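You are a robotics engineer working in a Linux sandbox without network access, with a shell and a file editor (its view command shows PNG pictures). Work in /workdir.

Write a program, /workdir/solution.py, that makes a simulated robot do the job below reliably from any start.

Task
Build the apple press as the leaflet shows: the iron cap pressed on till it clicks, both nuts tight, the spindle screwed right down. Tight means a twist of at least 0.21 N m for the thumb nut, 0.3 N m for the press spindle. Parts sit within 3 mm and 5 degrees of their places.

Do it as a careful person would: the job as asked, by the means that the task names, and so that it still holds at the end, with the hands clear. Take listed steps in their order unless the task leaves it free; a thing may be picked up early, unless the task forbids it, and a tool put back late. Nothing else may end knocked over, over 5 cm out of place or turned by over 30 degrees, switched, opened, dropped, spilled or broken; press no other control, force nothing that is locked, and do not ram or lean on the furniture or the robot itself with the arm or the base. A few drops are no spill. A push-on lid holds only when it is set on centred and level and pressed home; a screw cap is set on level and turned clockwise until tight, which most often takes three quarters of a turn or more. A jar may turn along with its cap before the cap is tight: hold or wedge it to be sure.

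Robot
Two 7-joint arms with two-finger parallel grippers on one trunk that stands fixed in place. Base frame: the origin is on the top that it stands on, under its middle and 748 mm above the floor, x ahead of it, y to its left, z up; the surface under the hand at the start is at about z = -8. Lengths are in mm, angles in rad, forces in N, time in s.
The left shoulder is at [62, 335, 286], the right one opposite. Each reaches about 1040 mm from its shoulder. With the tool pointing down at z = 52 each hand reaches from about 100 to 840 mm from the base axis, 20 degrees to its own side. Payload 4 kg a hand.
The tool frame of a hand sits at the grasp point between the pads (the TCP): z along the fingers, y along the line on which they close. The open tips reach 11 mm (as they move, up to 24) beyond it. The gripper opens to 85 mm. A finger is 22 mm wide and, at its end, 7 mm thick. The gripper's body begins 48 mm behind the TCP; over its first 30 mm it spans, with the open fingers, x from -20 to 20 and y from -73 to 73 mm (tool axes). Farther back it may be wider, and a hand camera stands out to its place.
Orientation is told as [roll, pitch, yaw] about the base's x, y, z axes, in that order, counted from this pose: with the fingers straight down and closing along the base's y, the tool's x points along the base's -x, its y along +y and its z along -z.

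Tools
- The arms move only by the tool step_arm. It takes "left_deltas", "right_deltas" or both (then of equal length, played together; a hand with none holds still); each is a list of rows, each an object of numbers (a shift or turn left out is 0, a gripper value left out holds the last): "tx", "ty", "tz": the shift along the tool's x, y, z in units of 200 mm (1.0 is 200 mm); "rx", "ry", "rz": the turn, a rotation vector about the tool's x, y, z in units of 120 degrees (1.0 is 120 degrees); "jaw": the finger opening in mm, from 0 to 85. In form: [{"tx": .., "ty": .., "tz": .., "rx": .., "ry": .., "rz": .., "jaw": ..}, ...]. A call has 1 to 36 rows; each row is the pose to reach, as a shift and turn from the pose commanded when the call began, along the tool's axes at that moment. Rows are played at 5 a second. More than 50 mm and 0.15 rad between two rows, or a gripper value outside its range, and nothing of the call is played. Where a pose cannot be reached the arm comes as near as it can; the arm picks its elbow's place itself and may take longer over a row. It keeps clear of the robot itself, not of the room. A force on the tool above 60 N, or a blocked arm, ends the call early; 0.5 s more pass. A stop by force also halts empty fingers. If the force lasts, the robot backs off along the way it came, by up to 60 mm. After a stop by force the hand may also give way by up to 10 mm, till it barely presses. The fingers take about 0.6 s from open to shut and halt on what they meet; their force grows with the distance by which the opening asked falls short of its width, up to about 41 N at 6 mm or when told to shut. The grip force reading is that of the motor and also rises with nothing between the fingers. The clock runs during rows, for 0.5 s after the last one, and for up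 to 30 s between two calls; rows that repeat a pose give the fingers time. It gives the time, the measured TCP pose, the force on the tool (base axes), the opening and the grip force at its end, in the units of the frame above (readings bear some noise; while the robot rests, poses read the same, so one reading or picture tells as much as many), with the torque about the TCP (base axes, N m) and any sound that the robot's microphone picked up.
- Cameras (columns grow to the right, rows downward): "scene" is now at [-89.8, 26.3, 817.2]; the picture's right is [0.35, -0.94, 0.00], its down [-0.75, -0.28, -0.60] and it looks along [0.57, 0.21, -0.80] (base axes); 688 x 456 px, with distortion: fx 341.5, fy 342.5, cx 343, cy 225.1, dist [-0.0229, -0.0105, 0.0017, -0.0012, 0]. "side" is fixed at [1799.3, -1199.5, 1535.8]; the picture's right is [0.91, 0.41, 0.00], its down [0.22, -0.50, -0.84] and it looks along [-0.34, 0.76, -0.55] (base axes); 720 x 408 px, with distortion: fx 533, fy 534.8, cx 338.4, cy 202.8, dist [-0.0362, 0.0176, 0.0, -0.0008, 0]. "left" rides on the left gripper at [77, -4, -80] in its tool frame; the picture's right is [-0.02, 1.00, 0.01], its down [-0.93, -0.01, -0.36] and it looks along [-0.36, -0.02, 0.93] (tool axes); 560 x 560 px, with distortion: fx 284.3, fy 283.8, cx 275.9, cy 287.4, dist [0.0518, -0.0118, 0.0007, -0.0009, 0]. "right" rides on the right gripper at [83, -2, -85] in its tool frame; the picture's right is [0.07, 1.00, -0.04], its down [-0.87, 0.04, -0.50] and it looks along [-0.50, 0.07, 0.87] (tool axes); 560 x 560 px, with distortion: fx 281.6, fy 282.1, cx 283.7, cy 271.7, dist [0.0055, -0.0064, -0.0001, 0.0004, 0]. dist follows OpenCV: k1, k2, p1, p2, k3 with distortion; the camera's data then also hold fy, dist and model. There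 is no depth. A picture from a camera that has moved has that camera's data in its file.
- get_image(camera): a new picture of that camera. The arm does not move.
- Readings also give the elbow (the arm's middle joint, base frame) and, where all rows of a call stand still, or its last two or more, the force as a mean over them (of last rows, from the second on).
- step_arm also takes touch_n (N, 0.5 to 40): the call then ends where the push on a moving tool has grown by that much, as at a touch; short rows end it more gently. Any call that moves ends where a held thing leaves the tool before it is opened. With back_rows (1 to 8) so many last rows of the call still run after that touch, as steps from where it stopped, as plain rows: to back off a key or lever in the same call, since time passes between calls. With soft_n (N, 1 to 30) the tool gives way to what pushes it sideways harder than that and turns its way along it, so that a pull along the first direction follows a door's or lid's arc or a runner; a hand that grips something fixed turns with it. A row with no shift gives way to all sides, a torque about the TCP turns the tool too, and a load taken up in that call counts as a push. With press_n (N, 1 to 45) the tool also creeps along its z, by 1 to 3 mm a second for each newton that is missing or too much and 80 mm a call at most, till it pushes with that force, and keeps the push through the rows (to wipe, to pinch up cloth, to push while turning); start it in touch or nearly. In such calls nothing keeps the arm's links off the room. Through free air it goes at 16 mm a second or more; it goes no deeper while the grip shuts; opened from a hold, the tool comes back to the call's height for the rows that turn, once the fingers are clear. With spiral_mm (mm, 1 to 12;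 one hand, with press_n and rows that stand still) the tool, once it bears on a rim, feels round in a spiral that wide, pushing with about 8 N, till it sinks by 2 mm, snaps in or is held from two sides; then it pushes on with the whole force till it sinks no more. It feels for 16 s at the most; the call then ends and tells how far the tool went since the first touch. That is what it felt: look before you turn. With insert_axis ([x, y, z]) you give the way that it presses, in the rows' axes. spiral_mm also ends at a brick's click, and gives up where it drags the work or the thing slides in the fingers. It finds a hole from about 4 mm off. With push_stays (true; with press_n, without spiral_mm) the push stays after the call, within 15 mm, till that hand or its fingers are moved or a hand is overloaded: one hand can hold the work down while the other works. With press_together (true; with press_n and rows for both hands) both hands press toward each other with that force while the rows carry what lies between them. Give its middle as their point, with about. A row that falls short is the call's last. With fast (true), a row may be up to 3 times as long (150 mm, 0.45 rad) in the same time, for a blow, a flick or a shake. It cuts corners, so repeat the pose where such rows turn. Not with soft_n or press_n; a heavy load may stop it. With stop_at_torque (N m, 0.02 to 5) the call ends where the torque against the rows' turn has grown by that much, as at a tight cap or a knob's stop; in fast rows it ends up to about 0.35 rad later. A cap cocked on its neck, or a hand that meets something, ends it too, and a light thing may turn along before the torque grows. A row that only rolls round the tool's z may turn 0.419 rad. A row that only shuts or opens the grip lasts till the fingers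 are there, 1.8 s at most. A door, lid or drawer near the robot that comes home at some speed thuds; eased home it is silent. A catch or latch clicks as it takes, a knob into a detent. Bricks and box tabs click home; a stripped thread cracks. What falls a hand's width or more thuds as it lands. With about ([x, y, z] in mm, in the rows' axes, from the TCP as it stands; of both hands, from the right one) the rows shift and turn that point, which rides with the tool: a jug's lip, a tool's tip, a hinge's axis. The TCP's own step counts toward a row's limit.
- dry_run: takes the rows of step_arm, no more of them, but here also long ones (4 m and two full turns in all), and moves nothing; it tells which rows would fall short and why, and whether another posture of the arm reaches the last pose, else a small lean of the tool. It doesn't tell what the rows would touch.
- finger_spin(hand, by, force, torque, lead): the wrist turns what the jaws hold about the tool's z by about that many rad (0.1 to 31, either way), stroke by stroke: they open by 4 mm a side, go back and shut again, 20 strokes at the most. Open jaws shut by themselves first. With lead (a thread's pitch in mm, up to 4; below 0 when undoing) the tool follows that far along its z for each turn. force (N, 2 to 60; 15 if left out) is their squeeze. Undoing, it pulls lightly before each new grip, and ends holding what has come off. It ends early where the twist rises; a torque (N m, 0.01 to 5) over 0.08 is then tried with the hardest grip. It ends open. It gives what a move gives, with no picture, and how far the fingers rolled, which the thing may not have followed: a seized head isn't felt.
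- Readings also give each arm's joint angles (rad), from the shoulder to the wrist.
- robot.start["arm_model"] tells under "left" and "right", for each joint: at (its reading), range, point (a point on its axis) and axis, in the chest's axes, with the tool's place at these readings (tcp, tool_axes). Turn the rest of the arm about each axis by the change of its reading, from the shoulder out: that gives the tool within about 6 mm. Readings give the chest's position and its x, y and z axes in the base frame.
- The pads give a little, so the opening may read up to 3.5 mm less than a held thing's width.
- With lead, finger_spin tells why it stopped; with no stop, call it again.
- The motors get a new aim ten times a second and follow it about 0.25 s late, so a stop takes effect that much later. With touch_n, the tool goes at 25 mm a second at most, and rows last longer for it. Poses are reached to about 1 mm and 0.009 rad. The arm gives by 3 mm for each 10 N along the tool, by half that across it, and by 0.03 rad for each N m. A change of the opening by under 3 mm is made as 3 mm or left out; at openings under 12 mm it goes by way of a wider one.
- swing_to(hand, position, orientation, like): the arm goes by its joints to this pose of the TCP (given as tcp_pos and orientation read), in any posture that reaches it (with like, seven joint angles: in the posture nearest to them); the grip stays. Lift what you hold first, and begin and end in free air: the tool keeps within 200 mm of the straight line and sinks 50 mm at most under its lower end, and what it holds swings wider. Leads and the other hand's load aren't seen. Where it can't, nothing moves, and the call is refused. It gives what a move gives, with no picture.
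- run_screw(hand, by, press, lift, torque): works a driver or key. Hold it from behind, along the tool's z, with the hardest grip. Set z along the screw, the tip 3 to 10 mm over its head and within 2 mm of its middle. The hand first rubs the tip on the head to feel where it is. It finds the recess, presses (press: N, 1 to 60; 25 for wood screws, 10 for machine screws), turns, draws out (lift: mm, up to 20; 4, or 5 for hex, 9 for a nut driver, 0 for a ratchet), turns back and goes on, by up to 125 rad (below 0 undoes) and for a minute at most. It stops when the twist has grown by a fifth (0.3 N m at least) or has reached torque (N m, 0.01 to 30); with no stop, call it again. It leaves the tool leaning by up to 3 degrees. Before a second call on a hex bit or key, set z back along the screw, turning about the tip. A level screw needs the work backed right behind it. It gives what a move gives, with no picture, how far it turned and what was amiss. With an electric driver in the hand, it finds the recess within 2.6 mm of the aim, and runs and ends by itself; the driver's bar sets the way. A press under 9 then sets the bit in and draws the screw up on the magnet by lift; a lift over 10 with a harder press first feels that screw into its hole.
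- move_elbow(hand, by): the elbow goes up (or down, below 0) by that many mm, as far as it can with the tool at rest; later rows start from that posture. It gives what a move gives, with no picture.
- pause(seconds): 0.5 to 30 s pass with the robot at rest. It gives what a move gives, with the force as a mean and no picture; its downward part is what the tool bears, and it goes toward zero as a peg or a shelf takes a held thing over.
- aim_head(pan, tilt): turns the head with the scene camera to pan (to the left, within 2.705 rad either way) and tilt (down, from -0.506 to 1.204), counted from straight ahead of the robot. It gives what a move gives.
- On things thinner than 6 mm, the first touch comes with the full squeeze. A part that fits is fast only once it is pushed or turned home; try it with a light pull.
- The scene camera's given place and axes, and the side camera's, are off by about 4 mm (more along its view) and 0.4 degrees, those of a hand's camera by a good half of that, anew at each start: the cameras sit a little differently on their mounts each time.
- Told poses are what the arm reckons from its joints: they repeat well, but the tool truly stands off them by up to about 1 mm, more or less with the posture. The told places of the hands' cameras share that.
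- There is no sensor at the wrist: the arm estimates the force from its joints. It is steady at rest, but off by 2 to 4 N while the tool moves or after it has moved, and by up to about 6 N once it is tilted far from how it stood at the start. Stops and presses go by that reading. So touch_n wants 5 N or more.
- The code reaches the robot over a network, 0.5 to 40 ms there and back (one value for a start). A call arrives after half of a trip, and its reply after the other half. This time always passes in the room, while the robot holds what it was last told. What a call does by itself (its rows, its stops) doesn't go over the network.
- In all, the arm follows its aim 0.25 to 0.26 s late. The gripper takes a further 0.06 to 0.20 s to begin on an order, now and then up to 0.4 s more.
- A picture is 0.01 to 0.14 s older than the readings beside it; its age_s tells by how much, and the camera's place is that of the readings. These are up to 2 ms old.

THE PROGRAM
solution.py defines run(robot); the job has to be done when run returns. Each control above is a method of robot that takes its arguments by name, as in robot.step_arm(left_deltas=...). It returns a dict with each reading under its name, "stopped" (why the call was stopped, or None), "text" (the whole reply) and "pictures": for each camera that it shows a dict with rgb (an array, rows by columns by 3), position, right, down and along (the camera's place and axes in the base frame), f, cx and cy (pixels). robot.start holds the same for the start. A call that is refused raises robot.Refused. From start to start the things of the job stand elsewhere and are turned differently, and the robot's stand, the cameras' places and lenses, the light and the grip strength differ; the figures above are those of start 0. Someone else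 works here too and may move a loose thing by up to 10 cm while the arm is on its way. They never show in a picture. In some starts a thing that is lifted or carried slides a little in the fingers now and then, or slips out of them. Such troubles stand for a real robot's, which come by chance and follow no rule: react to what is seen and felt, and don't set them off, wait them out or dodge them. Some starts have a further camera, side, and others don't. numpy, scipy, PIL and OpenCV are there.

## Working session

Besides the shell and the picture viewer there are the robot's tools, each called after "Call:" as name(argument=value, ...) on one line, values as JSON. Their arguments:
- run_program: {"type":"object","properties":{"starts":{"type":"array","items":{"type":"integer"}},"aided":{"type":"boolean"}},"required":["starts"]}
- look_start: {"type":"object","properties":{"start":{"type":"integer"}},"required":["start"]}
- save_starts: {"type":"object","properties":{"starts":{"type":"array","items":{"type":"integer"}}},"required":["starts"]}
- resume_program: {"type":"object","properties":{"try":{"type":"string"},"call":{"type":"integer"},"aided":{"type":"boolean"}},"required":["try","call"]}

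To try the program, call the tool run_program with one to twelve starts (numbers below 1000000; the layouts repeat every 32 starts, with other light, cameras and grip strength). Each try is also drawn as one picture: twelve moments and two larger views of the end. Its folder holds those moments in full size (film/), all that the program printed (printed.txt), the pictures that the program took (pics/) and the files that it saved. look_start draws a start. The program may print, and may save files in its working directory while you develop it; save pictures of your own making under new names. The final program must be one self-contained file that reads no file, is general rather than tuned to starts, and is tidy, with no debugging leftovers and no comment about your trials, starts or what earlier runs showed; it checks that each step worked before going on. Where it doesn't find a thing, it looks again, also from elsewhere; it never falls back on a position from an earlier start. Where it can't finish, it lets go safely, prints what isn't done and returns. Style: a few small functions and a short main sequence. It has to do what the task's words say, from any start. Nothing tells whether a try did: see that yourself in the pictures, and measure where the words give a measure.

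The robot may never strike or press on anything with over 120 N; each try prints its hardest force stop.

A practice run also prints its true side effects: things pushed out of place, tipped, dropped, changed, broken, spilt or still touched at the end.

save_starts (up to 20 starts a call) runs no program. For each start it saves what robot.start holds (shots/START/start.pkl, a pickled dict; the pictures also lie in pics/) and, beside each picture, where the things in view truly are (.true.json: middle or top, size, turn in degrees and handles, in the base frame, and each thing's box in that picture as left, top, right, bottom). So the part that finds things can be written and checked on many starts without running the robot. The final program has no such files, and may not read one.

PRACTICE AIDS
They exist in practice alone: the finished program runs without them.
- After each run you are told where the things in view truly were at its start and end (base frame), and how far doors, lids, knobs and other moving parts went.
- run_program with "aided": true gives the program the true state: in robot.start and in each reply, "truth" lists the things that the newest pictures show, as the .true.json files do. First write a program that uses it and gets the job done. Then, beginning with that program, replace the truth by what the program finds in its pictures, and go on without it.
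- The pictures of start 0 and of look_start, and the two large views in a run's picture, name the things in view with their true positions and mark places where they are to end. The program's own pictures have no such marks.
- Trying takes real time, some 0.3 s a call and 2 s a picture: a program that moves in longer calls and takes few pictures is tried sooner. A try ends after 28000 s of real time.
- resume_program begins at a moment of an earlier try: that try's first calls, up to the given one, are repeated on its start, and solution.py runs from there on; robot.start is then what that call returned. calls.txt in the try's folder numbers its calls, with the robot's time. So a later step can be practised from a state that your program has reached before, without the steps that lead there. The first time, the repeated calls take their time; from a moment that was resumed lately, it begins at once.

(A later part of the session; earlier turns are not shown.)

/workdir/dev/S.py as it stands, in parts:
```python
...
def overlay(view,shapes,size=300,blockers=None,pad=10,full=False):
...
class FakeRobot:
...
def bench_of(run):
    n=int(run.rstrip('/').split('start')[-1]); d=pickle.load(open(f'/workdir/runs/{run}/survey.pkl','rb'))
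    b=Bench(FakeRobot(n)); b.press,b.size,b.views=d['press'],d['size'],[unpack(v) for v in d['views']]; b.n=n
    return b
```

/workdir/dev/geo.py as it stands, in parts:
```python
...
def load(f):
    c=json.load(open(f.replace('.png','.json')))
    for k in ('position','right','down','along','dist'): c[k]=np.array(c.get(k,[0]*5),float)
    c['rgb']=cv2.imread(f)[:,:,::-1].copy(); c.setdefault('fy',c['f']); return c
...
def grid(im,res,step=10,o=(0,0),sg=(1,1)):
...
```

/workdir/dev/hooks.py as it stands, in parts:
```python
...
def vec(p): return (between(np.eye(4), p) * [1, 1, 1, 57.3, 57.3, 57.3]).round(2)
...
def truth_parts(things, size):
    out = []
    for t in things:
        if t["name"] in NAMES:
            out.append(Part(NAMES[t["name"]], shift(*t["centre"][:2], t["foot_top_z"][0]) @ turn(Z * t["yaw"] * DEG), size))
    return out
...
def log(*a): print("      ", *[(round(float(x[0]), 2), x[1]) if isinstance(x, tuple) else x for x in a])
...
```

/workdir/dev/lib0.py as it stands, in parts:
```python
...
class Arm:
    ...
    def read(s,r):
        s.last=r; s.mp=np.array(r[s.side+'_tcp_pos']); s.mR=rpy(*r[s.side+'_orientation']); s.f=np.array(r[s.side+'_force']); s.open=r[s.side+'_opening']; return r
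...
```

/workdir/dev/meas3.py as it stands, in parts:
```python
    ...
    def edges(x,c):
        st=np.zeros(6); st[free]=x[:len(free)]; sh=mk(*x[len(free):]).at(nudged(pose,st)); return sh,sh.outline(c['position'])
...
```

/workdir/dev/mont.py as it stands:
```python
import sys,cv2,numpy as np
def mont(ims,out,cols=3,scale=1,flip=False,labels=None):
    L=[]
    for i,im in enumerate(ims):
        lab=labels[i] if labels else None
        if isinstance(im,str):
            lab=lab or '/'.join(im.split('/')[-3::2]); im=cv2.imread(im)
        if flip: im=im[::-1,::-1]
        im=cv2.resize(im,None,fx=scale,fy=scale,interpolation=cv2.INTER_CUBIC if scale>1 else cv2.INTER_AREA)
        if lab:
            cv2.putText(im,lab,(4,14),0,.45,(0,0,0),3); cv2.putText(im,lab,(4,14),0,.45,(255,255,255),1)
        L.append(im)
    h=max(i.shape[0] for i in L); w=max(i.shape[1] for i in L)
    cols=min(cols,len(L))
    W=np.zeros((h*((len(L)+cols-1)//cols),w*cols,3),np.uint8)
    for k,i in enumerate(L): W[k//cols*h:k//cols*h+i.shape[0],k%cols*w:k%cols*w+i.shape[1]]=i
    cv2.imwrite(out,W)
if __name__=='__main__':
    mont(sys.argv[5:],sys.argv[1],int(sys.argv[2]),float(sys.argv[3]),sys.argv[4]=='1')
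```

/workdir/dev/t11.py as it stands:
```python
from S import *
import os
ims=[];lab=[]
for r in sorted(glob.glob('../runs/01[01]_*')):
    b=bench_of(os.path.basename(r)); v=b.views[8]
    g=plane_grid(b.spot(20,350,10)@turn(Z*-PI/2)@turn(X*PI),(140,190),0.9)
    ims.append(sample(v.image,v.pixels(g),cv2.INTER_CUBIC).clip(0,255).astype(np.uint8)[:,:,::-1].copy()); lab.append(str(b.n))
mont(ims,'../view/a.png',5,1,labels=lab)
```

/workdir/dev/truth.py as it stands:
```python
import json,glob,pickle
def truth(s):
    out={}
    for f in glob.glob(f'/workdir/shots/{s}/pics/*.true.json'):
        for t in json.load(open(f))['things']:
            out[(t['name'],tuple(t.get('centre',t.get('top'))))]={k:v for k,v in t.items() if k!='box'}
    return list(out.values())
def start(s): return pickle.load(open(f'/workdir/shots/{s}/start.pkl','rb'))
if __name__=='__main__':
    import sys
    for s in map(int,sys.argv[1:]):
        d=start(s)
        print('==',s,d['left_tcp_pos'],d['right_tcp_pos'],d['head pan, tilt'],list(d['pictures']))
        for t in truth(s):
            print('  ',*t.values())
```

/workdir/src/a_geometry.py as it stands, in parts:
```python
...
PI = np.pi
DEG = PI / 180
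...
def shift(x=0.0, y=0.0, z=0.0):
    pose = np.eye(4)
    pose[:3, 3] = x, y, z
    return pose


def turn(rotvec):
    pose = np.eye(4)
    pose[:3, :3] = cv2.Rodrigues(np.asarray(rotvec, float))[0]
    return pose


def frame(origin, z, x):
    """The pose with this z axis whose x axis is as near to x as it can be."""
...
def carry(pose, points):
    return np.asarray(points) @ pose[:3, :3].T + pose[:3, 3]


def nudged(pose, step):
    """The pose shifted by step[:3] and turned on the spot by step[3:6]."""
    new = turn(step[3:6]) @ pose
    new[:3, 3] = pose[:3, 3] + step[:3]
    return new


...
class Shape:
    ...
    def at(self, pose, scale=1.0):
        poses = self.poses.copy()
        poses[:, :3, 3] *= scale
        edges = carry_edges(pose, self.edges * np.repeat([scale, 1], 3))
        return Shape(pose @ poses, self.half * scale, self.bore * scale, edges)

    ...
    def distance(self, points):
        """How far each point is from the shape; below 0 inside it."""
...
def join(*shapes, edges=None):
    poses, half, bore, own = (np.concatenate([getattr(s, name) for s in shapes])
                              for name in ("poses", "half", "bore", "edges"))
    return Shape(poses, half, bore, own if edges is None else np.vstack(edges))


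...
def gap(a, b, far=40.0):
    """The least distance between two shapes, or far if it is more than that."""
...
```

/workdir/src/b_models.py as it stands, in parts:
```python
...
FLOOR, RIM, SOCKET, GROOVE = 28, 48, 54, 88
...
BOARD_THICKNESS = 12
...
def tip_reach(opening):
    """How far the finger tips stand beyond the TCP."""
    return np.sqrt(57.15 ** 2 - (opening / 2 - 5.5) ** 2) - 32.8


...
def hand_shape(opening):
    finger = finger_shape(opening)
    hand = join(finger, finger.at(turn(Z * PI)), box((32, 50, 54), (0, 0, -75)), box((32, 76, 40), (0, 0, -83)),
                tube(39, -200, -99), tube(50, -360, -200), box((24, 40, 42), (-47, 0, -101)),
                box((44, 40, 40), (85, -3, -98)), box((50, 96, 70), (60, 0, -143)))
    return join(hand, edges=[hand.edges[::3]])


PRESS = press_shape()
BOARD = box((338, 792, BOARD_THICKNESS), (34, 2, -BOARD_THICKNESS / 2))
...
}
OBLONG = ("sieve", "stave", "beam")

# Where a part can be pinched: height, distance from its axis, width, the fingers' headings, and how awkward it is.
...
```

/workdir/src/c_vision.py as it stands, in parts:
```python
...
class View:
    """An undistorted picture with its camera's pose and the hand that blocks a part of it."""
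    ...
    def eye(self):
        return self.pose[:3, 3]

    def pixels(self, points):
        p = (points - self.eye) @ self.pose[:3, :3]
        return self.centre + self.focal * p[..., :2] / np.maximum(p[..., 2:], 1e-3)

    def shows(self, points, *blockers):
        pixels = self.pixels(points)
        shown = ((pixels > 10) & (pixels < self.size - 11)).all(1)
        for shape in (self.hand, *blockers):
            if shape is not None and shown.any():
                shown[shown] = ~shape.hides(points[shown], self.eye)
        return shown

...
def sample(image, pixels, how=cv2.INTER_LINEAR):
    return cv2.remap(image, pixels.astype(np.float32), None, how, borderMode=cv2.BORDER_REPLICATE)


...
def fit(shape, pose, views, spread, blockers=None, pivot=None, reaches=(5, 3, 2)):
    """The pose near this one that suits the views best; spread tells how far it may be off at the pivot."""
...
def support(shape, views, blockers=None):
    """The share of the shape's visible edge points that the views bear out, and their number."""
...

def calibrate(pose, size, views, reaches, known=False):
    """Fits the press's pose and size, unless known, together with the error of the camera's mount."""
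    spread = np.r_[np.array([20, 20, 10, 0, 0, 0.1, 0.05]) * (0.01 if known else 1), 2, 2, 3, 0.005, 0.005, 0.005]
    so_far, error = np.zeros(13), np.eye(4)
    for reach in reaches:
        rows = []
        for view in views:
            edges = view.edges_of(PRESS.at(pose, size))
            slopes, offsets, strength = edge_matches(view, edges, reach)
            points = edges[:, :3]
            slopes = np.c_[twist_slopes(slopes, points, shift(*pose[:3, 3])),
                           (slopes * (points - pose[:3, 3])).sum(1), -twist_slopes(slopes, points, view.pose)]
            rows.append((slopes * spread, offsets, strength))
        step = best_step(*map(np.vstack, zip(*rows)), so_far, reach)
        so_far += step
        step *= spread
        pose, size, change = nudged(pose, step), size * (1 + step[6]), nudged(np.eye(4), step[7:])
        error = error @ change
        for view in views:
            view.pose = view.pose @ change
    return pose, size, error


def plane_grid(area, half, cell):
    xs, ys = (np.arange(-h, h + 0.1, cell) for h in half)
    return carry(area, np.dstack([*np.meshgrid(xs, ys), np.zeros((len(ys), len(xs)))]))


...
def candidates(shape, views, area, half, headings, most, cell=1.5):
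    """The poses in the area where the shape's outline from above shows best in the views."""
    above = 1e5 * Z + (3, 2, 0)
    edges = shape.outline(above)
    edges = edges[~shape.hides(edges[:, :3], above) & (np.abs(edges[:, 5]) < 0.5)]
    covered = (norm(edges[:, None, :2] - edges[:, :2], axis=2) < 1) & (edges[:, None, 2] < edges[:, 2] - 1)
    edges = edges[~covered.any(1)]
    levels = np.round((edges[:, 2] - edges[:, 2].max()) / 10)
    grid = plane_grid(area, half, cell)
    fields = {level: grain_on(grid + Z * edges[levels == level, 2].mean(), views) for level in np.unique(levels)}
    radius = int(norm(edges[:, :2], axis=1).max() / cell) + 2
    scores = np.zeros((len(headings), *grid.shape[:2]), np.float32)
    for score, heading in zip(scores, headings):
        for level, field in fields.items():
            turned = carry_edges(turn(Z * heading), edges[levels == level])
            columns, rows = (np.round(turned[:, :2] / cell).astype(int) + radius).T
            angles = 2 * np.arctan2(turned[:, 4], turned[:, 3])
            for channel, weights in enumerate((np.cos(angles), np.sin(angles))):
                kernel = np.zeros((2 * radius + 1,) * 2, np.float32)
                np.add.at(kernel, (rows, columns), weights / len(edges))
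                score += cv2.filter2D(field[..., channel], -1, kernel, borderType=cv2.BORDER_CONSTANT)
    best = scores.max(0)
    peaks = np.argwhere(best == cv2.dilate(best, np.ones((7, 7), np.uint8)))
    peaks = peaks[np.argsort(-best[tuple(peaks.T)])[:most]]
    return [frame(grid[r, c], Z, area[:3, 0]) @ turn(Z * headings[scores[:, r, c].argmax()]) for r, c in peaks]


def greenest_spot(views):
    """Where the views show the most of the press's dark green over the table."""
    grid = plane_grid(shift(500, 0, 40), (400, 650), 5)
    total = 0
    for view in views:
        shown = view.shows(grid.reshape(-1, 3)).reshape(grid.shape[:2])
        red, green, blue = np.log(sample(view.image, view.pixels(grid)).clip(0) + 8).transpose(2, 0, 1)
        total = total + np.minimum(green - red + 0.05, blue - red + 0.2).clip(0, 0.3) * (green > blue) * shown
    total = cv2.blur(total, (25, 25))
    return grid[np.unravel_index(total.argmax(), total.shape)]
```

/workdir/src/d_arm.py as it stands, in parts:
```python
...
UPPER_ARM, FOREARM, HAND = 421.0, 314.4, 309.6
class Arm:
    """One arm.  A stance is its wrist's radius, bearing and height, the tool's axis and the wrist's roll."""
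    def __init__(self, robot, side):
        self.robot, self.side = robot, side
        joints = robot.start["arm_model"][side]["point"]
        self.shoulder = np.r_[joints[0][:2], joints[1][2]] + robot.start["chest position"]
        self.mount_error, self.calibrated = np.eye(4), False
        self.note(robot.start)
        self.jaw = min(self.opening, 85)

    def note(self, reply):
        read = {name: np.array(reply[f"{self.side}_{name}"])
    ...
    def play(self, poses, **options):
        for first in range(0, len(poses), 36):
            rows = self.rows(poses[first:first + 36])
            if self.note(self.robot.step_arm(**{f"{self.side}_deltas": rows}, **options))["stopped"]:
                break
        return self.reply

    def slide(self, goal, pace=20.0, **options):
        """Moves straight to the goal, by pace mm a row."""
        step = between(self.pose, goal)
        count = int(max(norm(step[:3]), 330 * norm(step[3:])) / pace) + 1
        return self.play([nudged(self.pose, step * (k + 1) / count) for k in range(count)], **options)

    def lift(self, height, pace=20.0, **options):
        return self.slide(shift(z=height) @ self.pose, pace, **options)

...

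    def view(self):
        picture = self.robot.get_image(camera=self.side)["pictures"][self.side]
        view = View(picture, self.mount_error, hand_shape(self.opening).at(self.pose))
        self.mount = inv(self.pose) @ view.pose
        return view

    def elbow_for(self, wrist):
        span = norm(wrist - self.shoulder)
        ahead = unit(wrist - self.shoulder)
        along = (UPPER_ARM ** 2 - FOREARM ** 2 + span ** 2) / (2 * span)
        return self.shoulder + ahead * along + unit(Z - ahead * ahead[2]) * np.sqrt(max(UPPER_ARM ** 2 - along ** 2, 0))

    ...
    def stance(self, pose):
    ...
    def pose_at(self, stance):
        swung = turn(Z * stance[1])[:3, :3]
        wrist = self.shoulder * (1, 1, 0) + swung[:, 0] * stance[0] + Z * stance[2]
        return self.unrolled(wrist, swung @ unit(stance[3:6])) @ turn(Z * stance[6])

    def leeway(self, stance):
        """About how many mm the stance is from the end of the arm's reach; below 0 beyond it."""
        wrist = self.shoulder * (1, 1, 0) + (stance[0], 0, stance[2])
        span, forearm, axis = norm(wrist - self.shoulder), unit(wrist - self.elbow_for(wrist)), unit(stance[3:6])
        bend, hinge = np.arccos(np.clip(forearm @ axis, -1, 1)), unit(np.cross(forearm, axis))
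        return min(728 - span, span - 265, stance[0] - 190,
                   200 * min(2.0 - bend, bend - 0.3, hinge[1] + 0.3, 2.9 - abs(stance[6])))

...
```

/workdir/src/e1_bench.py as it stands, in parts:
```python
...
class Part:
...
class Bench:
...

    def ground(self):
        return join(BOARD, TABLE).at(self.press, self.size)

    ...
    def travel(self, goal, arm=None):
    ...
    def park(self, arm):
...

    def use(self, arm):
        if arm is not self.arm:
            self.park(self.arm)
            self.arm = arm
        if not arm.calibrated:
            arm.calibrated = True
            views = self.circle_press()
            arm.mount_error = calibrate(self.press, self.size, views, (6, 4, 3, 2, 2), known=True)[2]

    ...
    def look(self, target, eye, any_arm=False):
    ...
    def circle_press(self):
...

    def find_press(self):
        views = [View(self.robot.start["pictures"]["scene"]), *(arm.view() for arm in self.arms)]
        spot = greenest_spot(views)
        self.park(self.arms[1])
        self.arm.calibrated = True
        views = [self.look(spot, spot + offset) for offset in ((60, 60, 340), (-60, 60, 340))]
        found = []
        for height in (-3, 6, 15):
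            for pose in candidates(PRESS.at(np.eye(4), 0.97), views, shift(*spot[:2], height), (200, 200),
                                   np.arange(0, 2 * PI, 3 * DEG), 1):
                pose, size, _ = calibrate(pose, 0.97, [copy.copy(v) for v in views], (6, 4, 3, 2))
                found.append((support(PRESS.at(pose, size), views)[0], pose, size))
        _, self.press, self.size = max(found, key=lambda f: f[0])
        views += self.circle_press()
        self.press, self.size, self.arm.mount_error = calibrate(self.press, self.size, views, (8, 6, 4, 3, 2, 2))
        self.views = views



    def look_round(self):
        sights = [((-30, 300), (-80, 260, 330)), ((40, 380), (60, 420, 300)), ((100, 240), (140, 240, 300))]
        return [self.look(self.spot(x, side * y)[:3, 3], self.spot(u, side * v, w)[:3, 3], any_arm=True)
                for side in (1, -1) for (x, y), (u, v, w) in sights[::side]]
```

View /workdir/view/a.png

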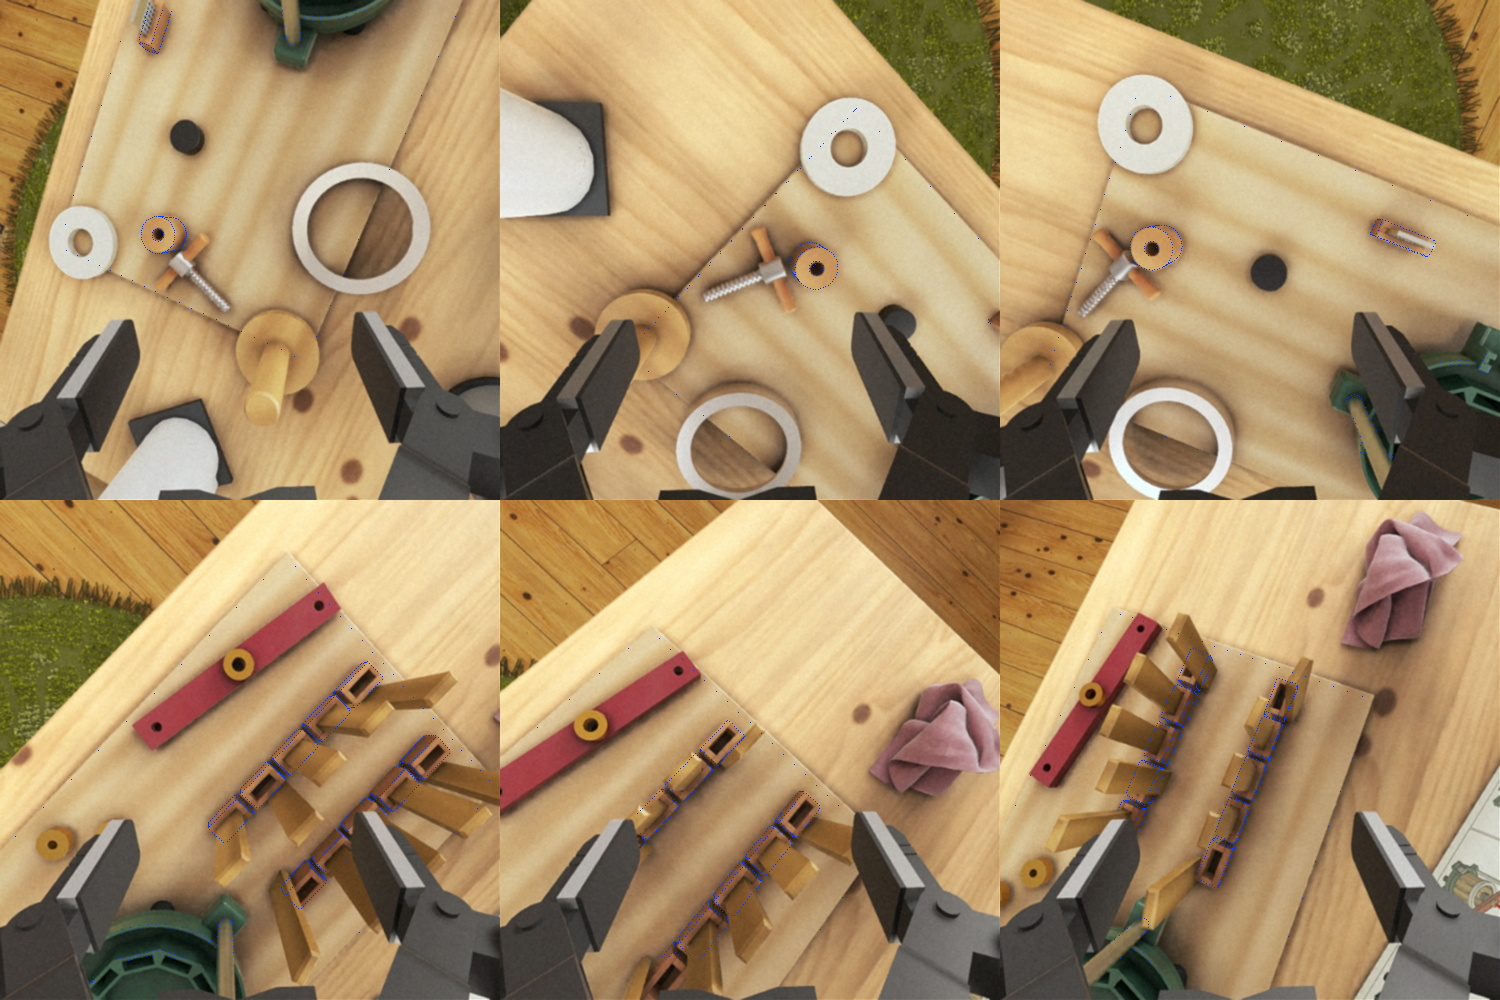

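```bash
cd /workdir/dev && cut -c1-150 ../runs/011_start1/calls.txt | head -12; cat > t12.py <<'E'
from S import *
print(start(1)['arm_model']['left']['range'])
for s in range(32):
    r=FakeRobot(s); o=[]
    for side in ('left','right'):
        a=Arm(r,side); o+=[np.array(r.start[side+'_joint angles'])[2:].round(1),round(a.stance(a.pose)[6],1),round(norm(a.elbow_for(carry(a.pose,-HAND*Z))-a.elbow))]
    print(s,*o)
import os
for r in sorted(glob.glob('../runs/01[01]_*/survey.pkl')):
    d=pickle.load(open(r,'rb')); n=int(r.split('start')[1].split('/')[0]); st=[t for t in truth(n) if 'stave' in t['name']][0]
    print(n,vec(d['errors'][0]),round(d['press'][2,3],1),round(d['press'][2,3]+115*d['size'],1),st['foot_top_z'])
E
python3 t12.py
```

```text
1 0.1 s get_image
2 0.2 s get_image
3 2.4 s move_elbow
4 6.0 s step_arm
5 8.4 s move_elbow
6 10.9 s step_arm
7 11.8 s move_elbow
8 12.5 s step_arm
9 13.4 s move_elbow
10 14.1 s step_arm
[[-3.05433, 3.05433], [-2.19911, 2.19911], [-3.05433, 3.05433], [0.03491, 2.53073], [-3.05433, 3.05433], [-2.04204, 2.04204], [-3.05433, 3.05433]]
0 [ 1.   1.6 -0.3  1.4 -2.6] -2.9 84 [-0.   1.3  0.   1.5  2.4] -2.4 6
1 [1.3 1.7 0.7 1.7 2.4] -3.1 262 [-1.1  1.6  0.5  1.3  2.7] 3.1 153
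2 [-0.6  1.5  0.2  1.4  2.4] 2.6 74 [ 1.1  1.4 -0.5  1.5 -2.6] 3.0 138
3 [-1.5  1.5  0.7  1.6  2.4] 3.0 219 [-0.2  1.5  0.1  1.3  2.4] -2.4 21
4 [-0.6  1.5  0.1  1.4  2.6] 2.8 51 [-0.7  1.6  0.1  1.4  2.6] -2.8 55
5 [-0.4  1.6  0.1  1.4  2.4] 2.5 37 [ 1.2  1.7 -0.4  1.3 -2.6] 3.1 129
6 [-0.7  1.5  0.2  1.4  2.5] 2.7 64 [-0.8  1.6  0.3  1.3  2.7] -3.0 91
7 [ 1.   1.4 -0.4  1.4 -2.7] -3.1 119 [ 0.9  1.6 -0.3  1.3 -2.8] 3.1 99
8 [-0.4  1.7  0.   1.3 -2.2] -2.2 21 [-0.6  1.5  0.2  1.3  2.4] -2.6 67
9 [1.3 1.5 0.7 1.8 2.3] 3.1 262 [-1.5  1.6  0.8  1.5  2.4] 3.1 253
10 [-1.6  1.6  0.7  1.6  2.4] 3.1 236 [-0.5  1.4  0.2  1.3  2.4] -2.6 59
11 [-0.7  1.5  0.2  1.4  2.5] 2.7 73 [-1.6  1.7  0.7  1.5  2.3] -3.1 248
12 [ 0.7  1.4 -0.3  1.4 -2.8] -3.1 77 [-0.4  1.3  0.1  1.4  2.5] -2.6 45
13 [-0.9  1.4  0.4  1.4  2.5] 2.8 115 [-0.9  1.4  0.3  1.4  2.6] -2.9 104
14 [ 1.1  1.7 -0.3  1.4 -2.5] -2.8 89 [-0.1  1.4  0.   1.4  2.4] -2.4 12
15 [-1.4  1.6  0.3  1.5  2.5] 2.9 122 [-0.7  1.5  0.2  1.4  2.5] -2.7 73
16 [-1.1  1.4  0.5  1.5  2.5] 2.9 140 [-0.9  1.4  0.2  1.5  2.5] -2.7 81
17 [ 0.5  1.6 -0.2  1.3 -2.8] -3.0 50 [-0.3  1.2  0.1  1.5  2.5] -2.6 36
18 [-0.7  1.5  0.2  1.4  2.5] 2.7 66 [-1.3  1.6  0.6  1.4  2.4] -3.0 187
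19 [-0.6  1.4  0.2  1.4  2.5] 2.7 58 [-1.3  1.4  0.5  1.6  2.5] -3.0 167
20 [1.2 1.8 0.4 1.5 2.5] 3.0 184 [-0.3  1.3  0.1  1.5  2.5] -2.6 36
21 [ 1.   1.4 -0.4  1.5 -2.6] -2.9 105 [-0.3  1.1  0.1  1.6  2.5] -2.6 35
22 [-0.7  1.6  0.3  1.3  2.4] 2.7 78 [-1.2  1.5  0.3  1.5  2.4] -2.8 118
23 [-0.2  1.5  0.1  1.5  2.4] 2.4 21 [1.3 1.7 0.5 1.6 2.3] -2.9 211
24 [-1.5  1.6  0.5  1.5  2.3] 2.8 166 [-0.6  1.4  0.2  1.4  2.4] -2.6 66
25 [ 1.2  1.5 -0.5  1.4 -2.5] -3.0 148 [-0.4  1.4  0.2  1.4  2.5] -2.6 48
26 [-1.   1.4  0.3  1.5  2.4] 2.7 99 [1.5 1.6 0.5 1.6 2.3] -2.9 172
27 [1.4 1.6 0.6 1.6 2.5] 3.1 216 [-0.5  1.4  0.2  1.3  2.4] -2.6 61
28 [-1.1  1.5  0.4  1.5  2.6] 3.0 119 [-0.6  1.4  0.2  1.4  2.4] -2.6 67
29 [-0.4  1.4  0.1  1.5  2.4] 2.5 34 [-1.3  1.6  0.5  1.4  2.5] -3.0 174
30 [-0.9  1.6  0.3  1.4  2.5] 2.7 86 [-1.1  1.4  0.5  1.4  2.5] -2.9 140
31 [-1.2  1.5  0.3  1.5  2.4] 2.8 118 [-0.6  1.4  0.2  1.4  2.5] -2.7 65
0 [ 1.75  1.93 -1.28 -0.21 -0.02 -0.2 ] 3.8 115.3 [4.0, 115.0]
13 [ 2.17 -0.17 -0.91 -0.07  0.2   0.07] 7.0 116.6 [7.0, 117.0]
2 [ 2.15 -1.13 -3.5  -0.22 -0.12 -0.07] 5.2 114.6 [6.0, 115.0]
14 [-2.5   1.76 -0.62  0.01  0.02 -0.06] 4.4 111.1 [4.0, 111.0]
16 [-0.74  0.77  1.02 -0.21  0.15  0.13] 6.6 114.6 [6.0, 114.0]
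21 [ 2.02 -0.96 -0.92  0.07 -0.03  0.27] 10.8 125.0 [11.0, 125.0]
23 [-0.46  1.8  -1.41  0.12  0.19  0.18] 5.3 115.9 [2.0, 112.0]
28 [-0.25 -1.78  3.39  0.14  0.02  0.02] 6.1 120.3 [6.0, 121.0]
29 [-0.1  -0.86 -1.54 -0.01  0.17 -0.33] 7.8 122.7 [9.0, 124.0]
5 [ 0.14  0.13  0.93 -0.19 -0.02  0.03] 4.3 111.5 [4.0, 112.0]
6 [-0.03  0.97  0.17 -0.14  0.12  0.35] 6.0 116.2 [7.0, 117.0]
7 [ 2.48 -0.93 -2.66 -0.2   0.35 -0.22] 5.3 117.5 [5.0, 118.0]
```

```bash
cd /workdir && python3 - <<'E'
p='src/c_vision.py'; s=open(p).read()
a=s.index("def calibrate("); b=s.index("    so_far, error = np.zeros(13)")
s=s[:a]+'''def calibrate(pose, size, views, doubt, reaches=(8, 6, 4, 3, 2, 2)):
    """Fits the press's pose and size with the error of the camera's mount; doubt is in mm, across and upward."""
    across, upward = doubt
    spread = np.r_[across, across, upward, 0, 0, across / 200, across / 400, 2, 2, 4, 0.005, 0.005, 0.005]
'''+s[b:]
open(p,'w').write(s)

p='src/d_arm.py'; s=open(p).read()
s=s.replace('''        self.jaw = min(self.opening, 85)
''','''        self.jaw = min(self.opening, 85)
        self.mount = inv(self.pose) @ View(robot.start["pictures"][side]).pose
''')
a=s.index("    def view(self"); b=s.index("    def elbow_for")
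s=s[:a]+'''    def press(self, force, rows=4, **options):
        """Bears straight down with this force."""
        return self.play([self.pose] * rows, press_n=force, **options)

    def view(self):
        picture = self.robot.get_image(camera=self.side)["pictures"][self.side]
        return View(picture, self.mount_error, hand_shape(self.opening).at(self.pose))

'''+s[b:]
s+='''
    def straighten(self):
        """Goes up into a posture with the elbow on top and the wrist in the middle of its range."""
        if self.pose[2, 3] < 370:
            self.lift(370 - self.pose[2, 3], 40)
        bearing = self.stance(self.pose)[1]
        pose = self.pose_at(np.r_[400, bearing, 700, -Z, 0])
        angles = Rotation.from_matrix(pose[:3, :3] * (-1, 1, -1)).as_euler("xyz")
        like = [float(-np.sign(self.shoulder[1]) * bearing), 0.3, 0, 1.3, 0, 1.5, 0]
        self.note(self.robot.swing_to(hand=self.side, position=pose[:3, 3].tolist(), orientation=angles.tolist(),
                                      like=like))
'''
open(p,'w').write(s)

p='src/e1_bench.py'; s=open(p).read()
s=s.replace("views, (6, 4, 3, 2, 2), known=True)[2]","views, (0.2, 0.1))[2]")
a=s.index("    def find_press"); b=s.index("    def look_round")
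s=s[:a]+'''    def touch(self, point, force=6):
        """Sets the shut fingers down on a point between the posts, and returns the height at which they bear."""
        arm, tips = self.arm, shift(z=tip_reach(0))
        goal = max((frame(point, -Z, side * self.press[:3, 0]) @ inv(tips) for side in (1, -1)),
                   key=lambda pose: arm.leeway(arm.stance(pose)))
        arm.jaw = 0
        self.travel(shift(z=15) @ goal)
        arm.slide(shift(z=-12) @ goal, 3, touch_n=6)
        arm.press(force, 6)
        return (arm.pose @ tips)[2, 3]

    def find_press(self):
        spot = greenest_spot([View(self.robot.start["pictures"][name]) for name in ("scene", "left", "right")])
        self.arms[1].straighten()
        self.park(self.arms[1])
        self.arm.straighten()
        self.arm.calibrated = True
        views = [self.look(spot, spot + offset) for offset in ((60, 60, 340), (-60, 60, 340))]
        found = []
        for height in (-3, 6, 15):
            for pose in candidates(PRESS.at(np.eye(4), 0.97), views, shift(*spot[:2], height), (200, 200),
                                   np.arange(0, 2 * PI, 3 * DEG), 1):
                trial = [copy.copy(view) for view in views]
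                pose, size, _ = calibrate(pose, 0.97, trial, (20, 10), (6, 4, 3, 2))
                found.append((support(PRESS.at(pose, size), trial)[0], pose, size))
        _, self.press, self.size = max(found, key=lambda f: f[0])
        self.views = views + self.circle_press()
        self.press, self.size, first = calibrate(self.press, self.size, self.views, (20, 10))
        floor = self.spot(z=FLOOR)[:3, 3]
        log("found", _, "seen at", self.press[2, 3])
        self.press[2, 3] += self.touch(floor) - floor[2]
        self.arm.lift(30)
        self.press, self.size, second = calibrate(self.press, self.size, self.views, (20, 0.01))
        self.arm.mount_error = first @ second

'''+s[b:]
open(p,'w').write(s)
E
cd dev; sed -i "s#'../runs/01\[01\]_\*')#'../runs/01[01]_*/survey.pkl')#; s#os.path.basename(r)#r.split('/')[2]#" t11.py; python3 t11.py
```

```text
(no output)
```

View /workdir/view/a.png

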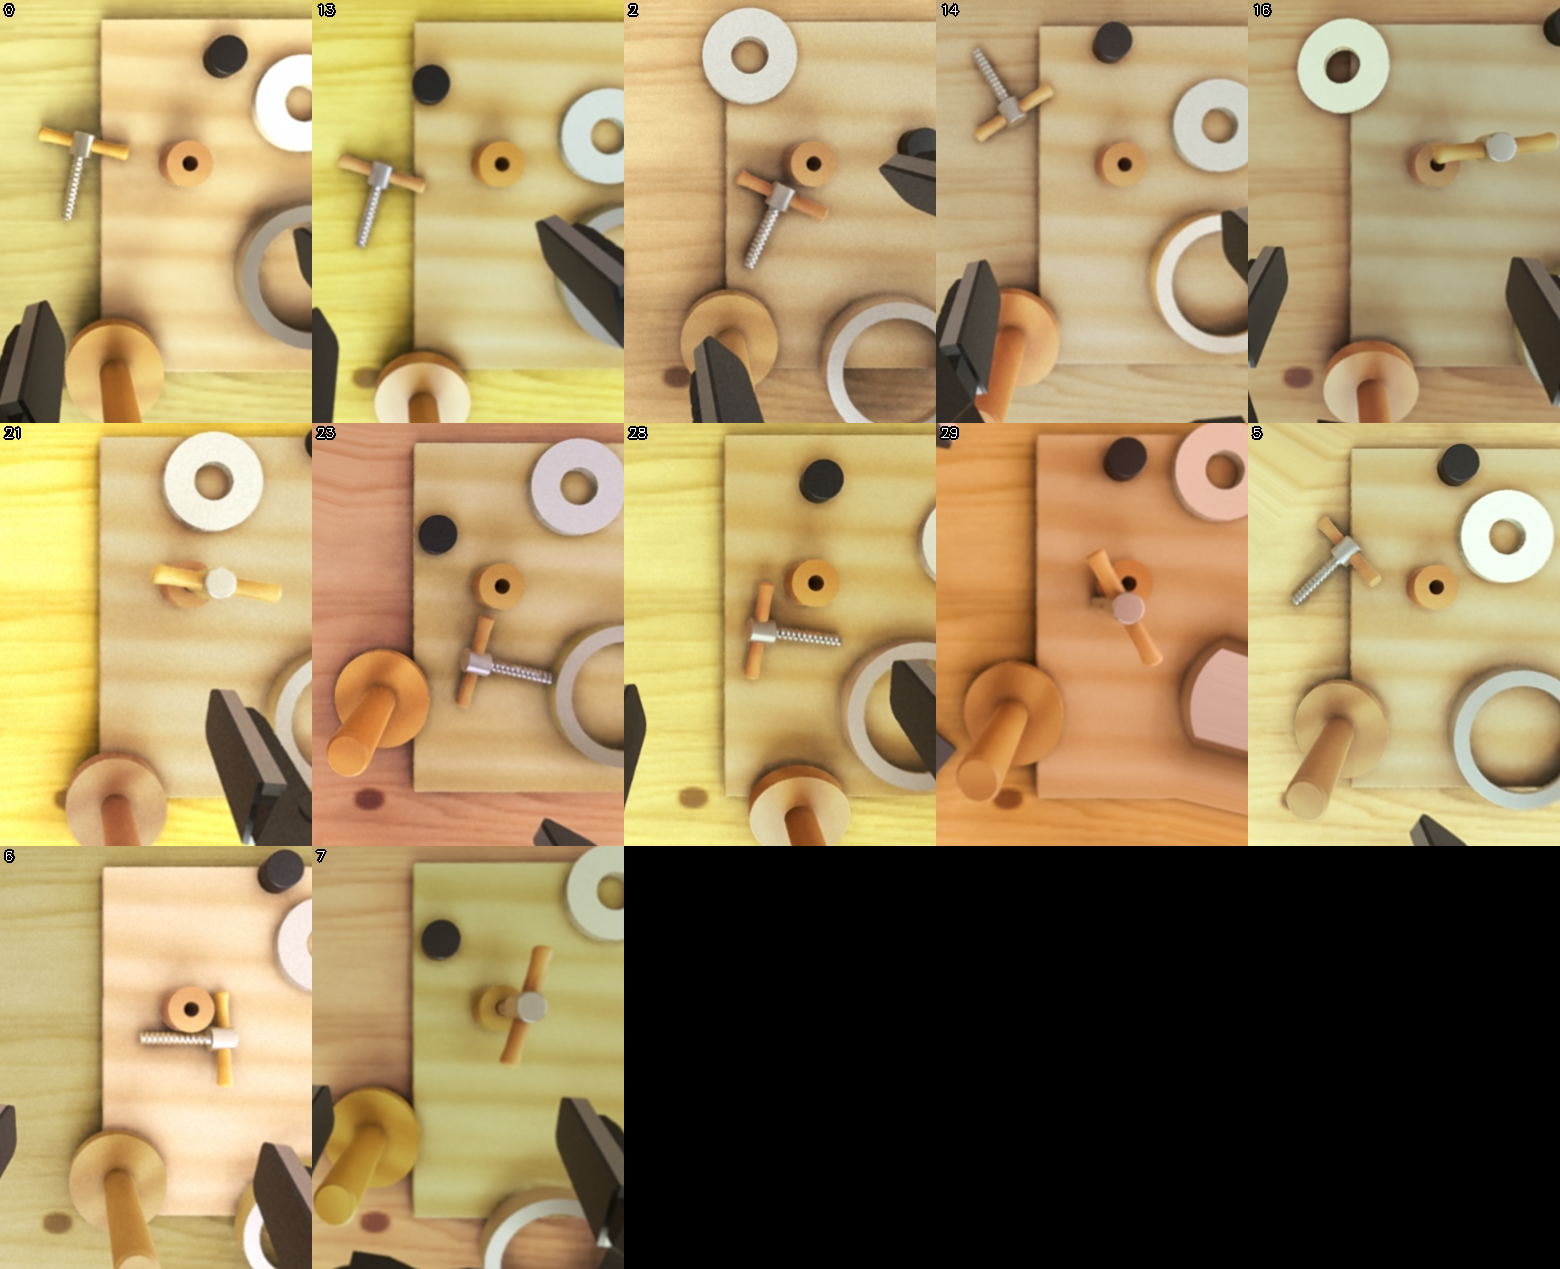

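```bash
cd /workdir && cat > src/e2_search.py <<'E'


# ---------------------------------------------------------------- finding the loose parts

def resting(shape, rotvec):
    """The pose of the shape when it is turned so and lies on the plane z = 0 with its middle over the origin."""
    points = carry(turn(rotvec), shape.edges[:, :3])
    return shift(*-(points.min(0) + points.max(0))[:2] / 2, -points[:, 2].min()) @ turn(rotvec)


def core(shape):
    """Points inside the shape's first solid."""
    a = np.linspace(0, 2 * PI, 16, endpoint=False)
    half = (shape.half[0] + max(shape.bore[0], 0) * (X + Y)) / 2
    return carry(shape.poses[0], np.c_[np.cos(a), np.sin(a), np.cos(3 * a + 0.5)] * half)


def tints(view, points):
    """Brightness, red over green and green over blue at the points, as logarithms; nan where they don't show."""
    red, green, blue = np.log(sample(view.image, view.pixels(points)[None])[0].clip(0) + 15).T
    return np.where(view.shows(points)[:, None], np.c_[(red + green + blue) / 3, red - green, green - blue], np.nan)
E
cd dev; cat > t13.py <<'E'
from S import *
import warnings; warnings.simplefilter('ignore')
R={}
for r in sorted(glob.glob('../runs/01[01]_*/survey.pkl')):
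    b=bench_of(r.split('/')[2]); T=truth_parts(truth(b.n%32),b.size)
    g=plane_grid(b.spot(34),(150,370),20).reshape(-1,3)
    ref=np.nanmedian(np.vstack([tints(v,g) for v in b.views]),0)
    if b.n in (0,29): print(np.array([np.nanmedian(tints(v,g),0) for v in b.views]).T)
    for p in T:
        R.setdefault(p.kind,[]).append(np.nanmedian(np.vstack([tints(v,core(p.shape.at(p.pose))) for v in b.views if norm(v.eye-p.pose[:3,3])<450] or [np.nan*Z]),0)-ref)
for k,v in R.items(): print(k,np.nanmean(v,0),np.nanstd(v,0),np.nanmin(v,0),np.nanmax(v,0))
E
python3 t13.py
```

```text
[[5.17 5.15 5.24 4.98 5.11 4.95 5.13 5.2  5.28 5.3  4.89 4.94 4.99]
 [0.15 0.15 0.12 0.17 0.15 0.17 0.11 0.14 0.13 0.12 0.21 0.26 0.22]
 [0.3  0.31 0.31 0.32 0.31 0.31 0.3  0.32 0.3  0.29 0.33 0.33 0.33]]
[[4.87 5.01 4.91 4.79 4.97 4.7  5.03 4.94 5.09 4.91 4.85 4.71 4.84]
 [0.34 0.33 0.32 0.36 0.34 0.36 0.31 0.34 0.31 0.32 0.39 0.44 0.41]
 [0.37 0.36 0.36 0.37 0.37 0.38 0.36 0.37 0.35 0.36 0.41 0.41 0.41]]
stave [-0.45  0.27  0.18] [0.15 0.06 0.11] [-0.83  0.15 -0.03] [-0.12  0.41  0.44]
ring [ 0.42 -0.14 -0.28] [0.07 0.03 0.06] [ 0.23 -0.18 -0.37] [ 0.5  -0.08 -0.16]
sieve [ 0.05 -0.06 -0.21] [0.1  0.03 0.06] [-0.14 -0.1  -0.32] [ 0.2   0.03 -0.11]
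hoop [ 0.12 -0.07 -0.21] [0.09 0.03 0.07] [ 0.  -0.1 -0.3] [ 0.27 -0.01 -0.03]
plunger [-0.06  0.14  0.18] [0.13 0.06 0.12] [-0.21  0.04 -0.01] [0.24 0.26 0.37]
beam [-0.37  0.66 -0.21] [0.09 0.06 0.14] [-0.51  0.55 -0.38] [-0.13  0.78  0.14]
cap [-0.91 -0.07 -0.27] [0.07 0.03 0.06] [-1.01 -0.12 -0.36] [-0.8  -0.01 -0.19]
```

```bash
cd /workdir && python3 - <<'E'
p='src/c_vision.py'; s=open(p).read()
a=s.index("    return [frame(grid[r, c], Z"); b=s.index("def greenest_spot")
s=s[:a]+'''    return [(best[r, c], frame(grid[r, c], Z, area[:3, 0]) @ turn(Z * headings[scores[:, r, c].argmax()]))
            for r, c in peaks]


'''+s[b:]
s=s.replace('"""The poses in the area where','"""The scores and poses in the area where')
open(p,'w').write(s)
p='src/e1_bench.py'; s=open(p).read()
s=s.replace("for pose in candidates(","for _, pose in candidates(").replace("                                   np.arange(0, 2 * PI, 3","                                      np.arange(0, 2 * PI, 3")
open(p,'w').write(s)
p='src/b_models.py'; s=open(p).read()
s=s.replace('''OBLONG = ("sieve", "stave", "beam")
''','''OBLONG = ("sieve", "stave", "beam", "spindle")

# Brightness, redness and yellowness beside the board's, in the order in which the parts are looked for.
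TINTS = {"hoop": (0.1, -0.07, -0.21), "beam": (-0.37, 0.66, -0.21), "ring": (0.42, -0.14, -0.28),
         "plunger": (-0.06, 0.14, 0.18), "stave": (-0.4, 0.27, 0.18), "cap": (-0.9, -0.07, -0.27),
         "nut": (-0.55, 0.25, 0.5), "spindle": (-0.15, -0.03, -0.18), "sieve": (0.05, -0.06, -0.21)}
''')
open(p,'w').write(s)
E
cat >> src/e2_search.py <<'E'


class Search:
    """A search for parts in a set of views."""

    def __init__(self, bench, views):
        self.bench, self.views = bench, views
        board = plane_grid(bench.spot(34), (150, 370), 20).reshape(-1, 3)
        self.board = np.nanmedian(np.vstack([tints(view, board) for view in views]), 0)

    def likeness(self, part, poses):
        """For each pose, how well the colour there suits the part, from 0 to 1."""
        points = np.vstack([carry(pose, core(part.shape)) for pose in poses])
        seen = np.hstack([tints(view, points).reshape(len(poses), -1, 3) for view in self.views])
        off = np.ma.median(np.ma.masked_invalid(seen), 1).filled(99) - self.board - TINTS[part.kind]
        return 1 / (1 + (norm(off / (0.7, 0.3, 0.4), axis=1)) ** 3)

    def settled(self, shape, spot):
        """The spot, tilted and lowered as the board's edge under the shape asks."""
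        points = shape.at(spot).edges[:, :3]
        points[:, 2] = self.bench.press[2, 3] - 1
        off_board = BOARD.at(self.bench.press, self.bench.size).distance(points) > 0
        terms = np.c_[points[:, :2] - spot[:2, 3], np.ones(len(points))]
        x, y, z = np.linalg.lstsq(terms, -BOARD_THICKNESS * off_board, rcond=None)[0]
        return nudged(spot, np.r_[0, 0, z + self.bench.press[2, 3] - spot[2, 3], y, -x, 0])

    def refined(self, part, pose, things):
        middle = carry(pose, part.shape.edges[:, :3]).mean(0)
        views = sorted((v for v in self.views if v.shows(middle[None])[0]), key=lambda v: norm(v.eye - middle))[:5]
        pose = fit(part.shape, pose, views, (3, 3, 3, 0.1, 0.1, 0.1), things, shift(*middle), (7, 4, 2))
        return support(part.shape.at(pose), views, things)[0] * self.likeness(part, [pose])[0], pose

    def guesses(self, part, rotvec, drop, most):
        bench, rest = self.bench, resting(part.shape, rotvec)
        shape = part.shape.at(rest)
        sweep = 2 * PI if any(rotvec) else PI if part.kind in OBLONG else 0.01
        headings = np.arange(0, sweep, 3 / norm(shape.edges[:, :2], axis=1).max())
        scores, spots = zip(*candidates(shape, self.views, bench.spot(34, 0, -drop), (290, 560), headings, 300))
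        order = np.argsort(-np.multiply(scores, self.likeness(part, [spot @ rest for spot in spots])))
        poses = (self.settled(shape, spots[k]) @ rest for k in order)
        return list(itertools.islice((pose for pose in poses if bench.has_room(part, pose, -4)), most))

    def add(self, kind, count, rests):
        """Adds up to so many parts of this kind to the bench, and returns how many are still missing."""
        bench, probe = self.bench, Part(kind, np.eye(4), self.bench.size)
        things, found = bench.things(), []
        for rotvec, drop in rests:
            found += [self.refined(probe, pose, things) for pose in self.guesses(probe, rotvec, drop, 2 * count + 3)]
        found = sorted(found, key=lambda f: -f[0])[:2 * count + 1]
        found += [self.refined(probe, pose, things) for _, pose in found]
        self.found = found
        for score, pose in sorted(found, key=lambda f: -f[0]):
            if count and score > 0.3 and bench.has_room(probe, pose, -2):
                bench.parts.append(Part(kind, pose, bench.size))
                count -= 1
        return count
E
python3 - <<'E'
p='/workdir/src/e1_bench.py'; s=open(p).read()
s=s.replace('''    def ground(self''','''    def has_room(self, part, pose, margin):
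        """Whether the part at this pose keeps this far from the press and from the other parts."""
        others = join(PRESS.at(self.press, self.size), *(p.shape.at(p.pose) for p in self.parts if p is not part))
        shape = part.shape.at(pose)
        return gap(shape, others, abs(margin) + 1) > margin and np.median(others.distance(core(shape))) > 1

    def ground(self''')
open(p,'w').write(s)
E
cd dev; cat > t10.py <<'E'
from S import *
from multiprocessing import Pool
cv2.setNumThreads(1)
def one(r):
    b=bench_of(r); T=truth_parts(truth(b.n%32),b.size); S=Search(b,b.views); out=[r[4:]]; t=time.process_time(); ims=[]
    for kind in TINTS:
        n={'stave':10,'nut':2}.get(kind,1)
        rests=[(0*X,0)]+([(X*1.49,0),(X*1.49,10)] if kind=='spindle' else [(0*X,8)] if kind in('plunger','hoop','ring') else [])
        miss=S.add(kind,n,rests); P=[p for p in b.parts if p.kind==kind]
        sc=[f[0] for f in S.found if any(f[1] is p.pose for p in P)]
        other=[f[0] for f in S.found if all(norm((f[1]-p.pose)[:3,3])>12 for p in P)]
        mid=lambda p:(lambda e:(e.min(0)+e.max(0))/2)(p.shape.edges[:,:3])
        err=max([min([norm((carry(q.pose,mid(q))-carry(p.pose,mid(p)))[:2]) for q in T if q.kind==kind] or [0]) for p in P] or [0])
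        out.append(f"{kind[:3]} {min(sc or [0]):.2f}/{max(other or [0]):.2f}"+(f" ERR{err:.0f}" if err>2 else "")+(" MISS" if miss else ""))
        if kind in('spindle','sieve','plunger') and P:
            p=P[0]; v=min((v for v in b.views if v.shows(p.pose[None,:3,3])[0]),key=lambda v:norm(v.eye-p.pose[:3,3])); ims.append(overlay(v,[p.shape.at(p.pose)],170))
    pickle.dump([(p.kind,p.pose) for p in b.parts],open(f'../runs/{r}/parts.pkl','wb'))
    return ' '.join(out).replace('0.','.')+f' {time.process_time()-t:.0f}s',ims
runs=sys.argv[1:] or [r.split('/')[2] for r in sorted(glob.glob('../runs/01[01]_*/survey.pkl'))]
res=Pool(2).map(one,runs)
for r in res: print(r[0])
mont([i for r in res for i in r[1]],'../view/a.png',9)
E
OMP_NUM_THREADS=1 python3 t10.py
```

```text
start0 hoo .76/.22 bea .39/.17 rin .81/.17 plu .58/.00 sta .58/.34 cap .78/.18 nut .59/.15 spi .34/.27 sie .59/.50 51s
start13 hoo .73/.24 bea .60/.24 rin .78/.18 plu .54/.00 sta .48/.29 cap .68/.19 nut .33/.23 spi .00/.24 MISS sie .51/.51 46s
start2 hoo .82/.22 bea .75/.27 rin .84/.26 plu .51/.19 ERR4 sta .53/.30 cap .78/.18 nut .46/.17 spi .44/.27 sie .62/.22 ERR2 47s
start14 hoo .75/.22 bea .60/.23 rin .81/.20 plu .52/.15 sta .41/.29 cap .72/.20 nut .00/.18 MISS spi .46/.21 sie .57/.26 46s
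start16 hoo .82/.21 bea .48/.18 rin .57/.17 plu .38/.15 ERR5 sta .56/.31 cap .77/.15 nut .53/.15 spi .47/.22 sie .54/.36 47s
start21 hoo .79/.25 bea .67/.25 rin .84/.17 plu .54/.19 sta .54/.31 cap .77/.19 nut .45/.16 spi .33/.28 sie .59/.19 49s
start23 hoo .70/.23 bea .60/.22 ERR2 rin .76/.14 plu .51/.19 sta .50/.34 ERR2 MISS cap .74/.18 nut .46/.21 spi .41/.19 sie .56/.36 47s
start28 hoo .75/.23 bea .67/.24 rin .72/.18 plu .67/.18 sta .51/.31 cap .67/.16 nut .49/.18 spi .36/.00 sie .48/.45 49s
start29 hoo .75/.19 bea .52/.25 rin .78/.29 plu .49/.19 sta .45/.33 cap .68/.18 nut .36/.17 spi .37/.22 sie .54/.28 51s
start5 hoo .77/.23 bea .74/.28 rin .83/.21 plu .58/.19 sta .44/.30 cap .79/.22 nut .54/.19 spi .38/.28 sie .63/.26 45s
start6 hoo .74/.21 bea .58/.27 rin .67/.13 plu .31/.17 ERR7 sta .46/.27 cap .65/.18 nut .57/.12 spi .43/.25 sie .54/.39 46s
start7 hoo .71/.20 bea .70/.27 rin .79/.18 plu .47/.19 sta .42/.27 cap .68/.19 nut .00/.22 MISS spi .34/.29 sie .51/.48 49s
```

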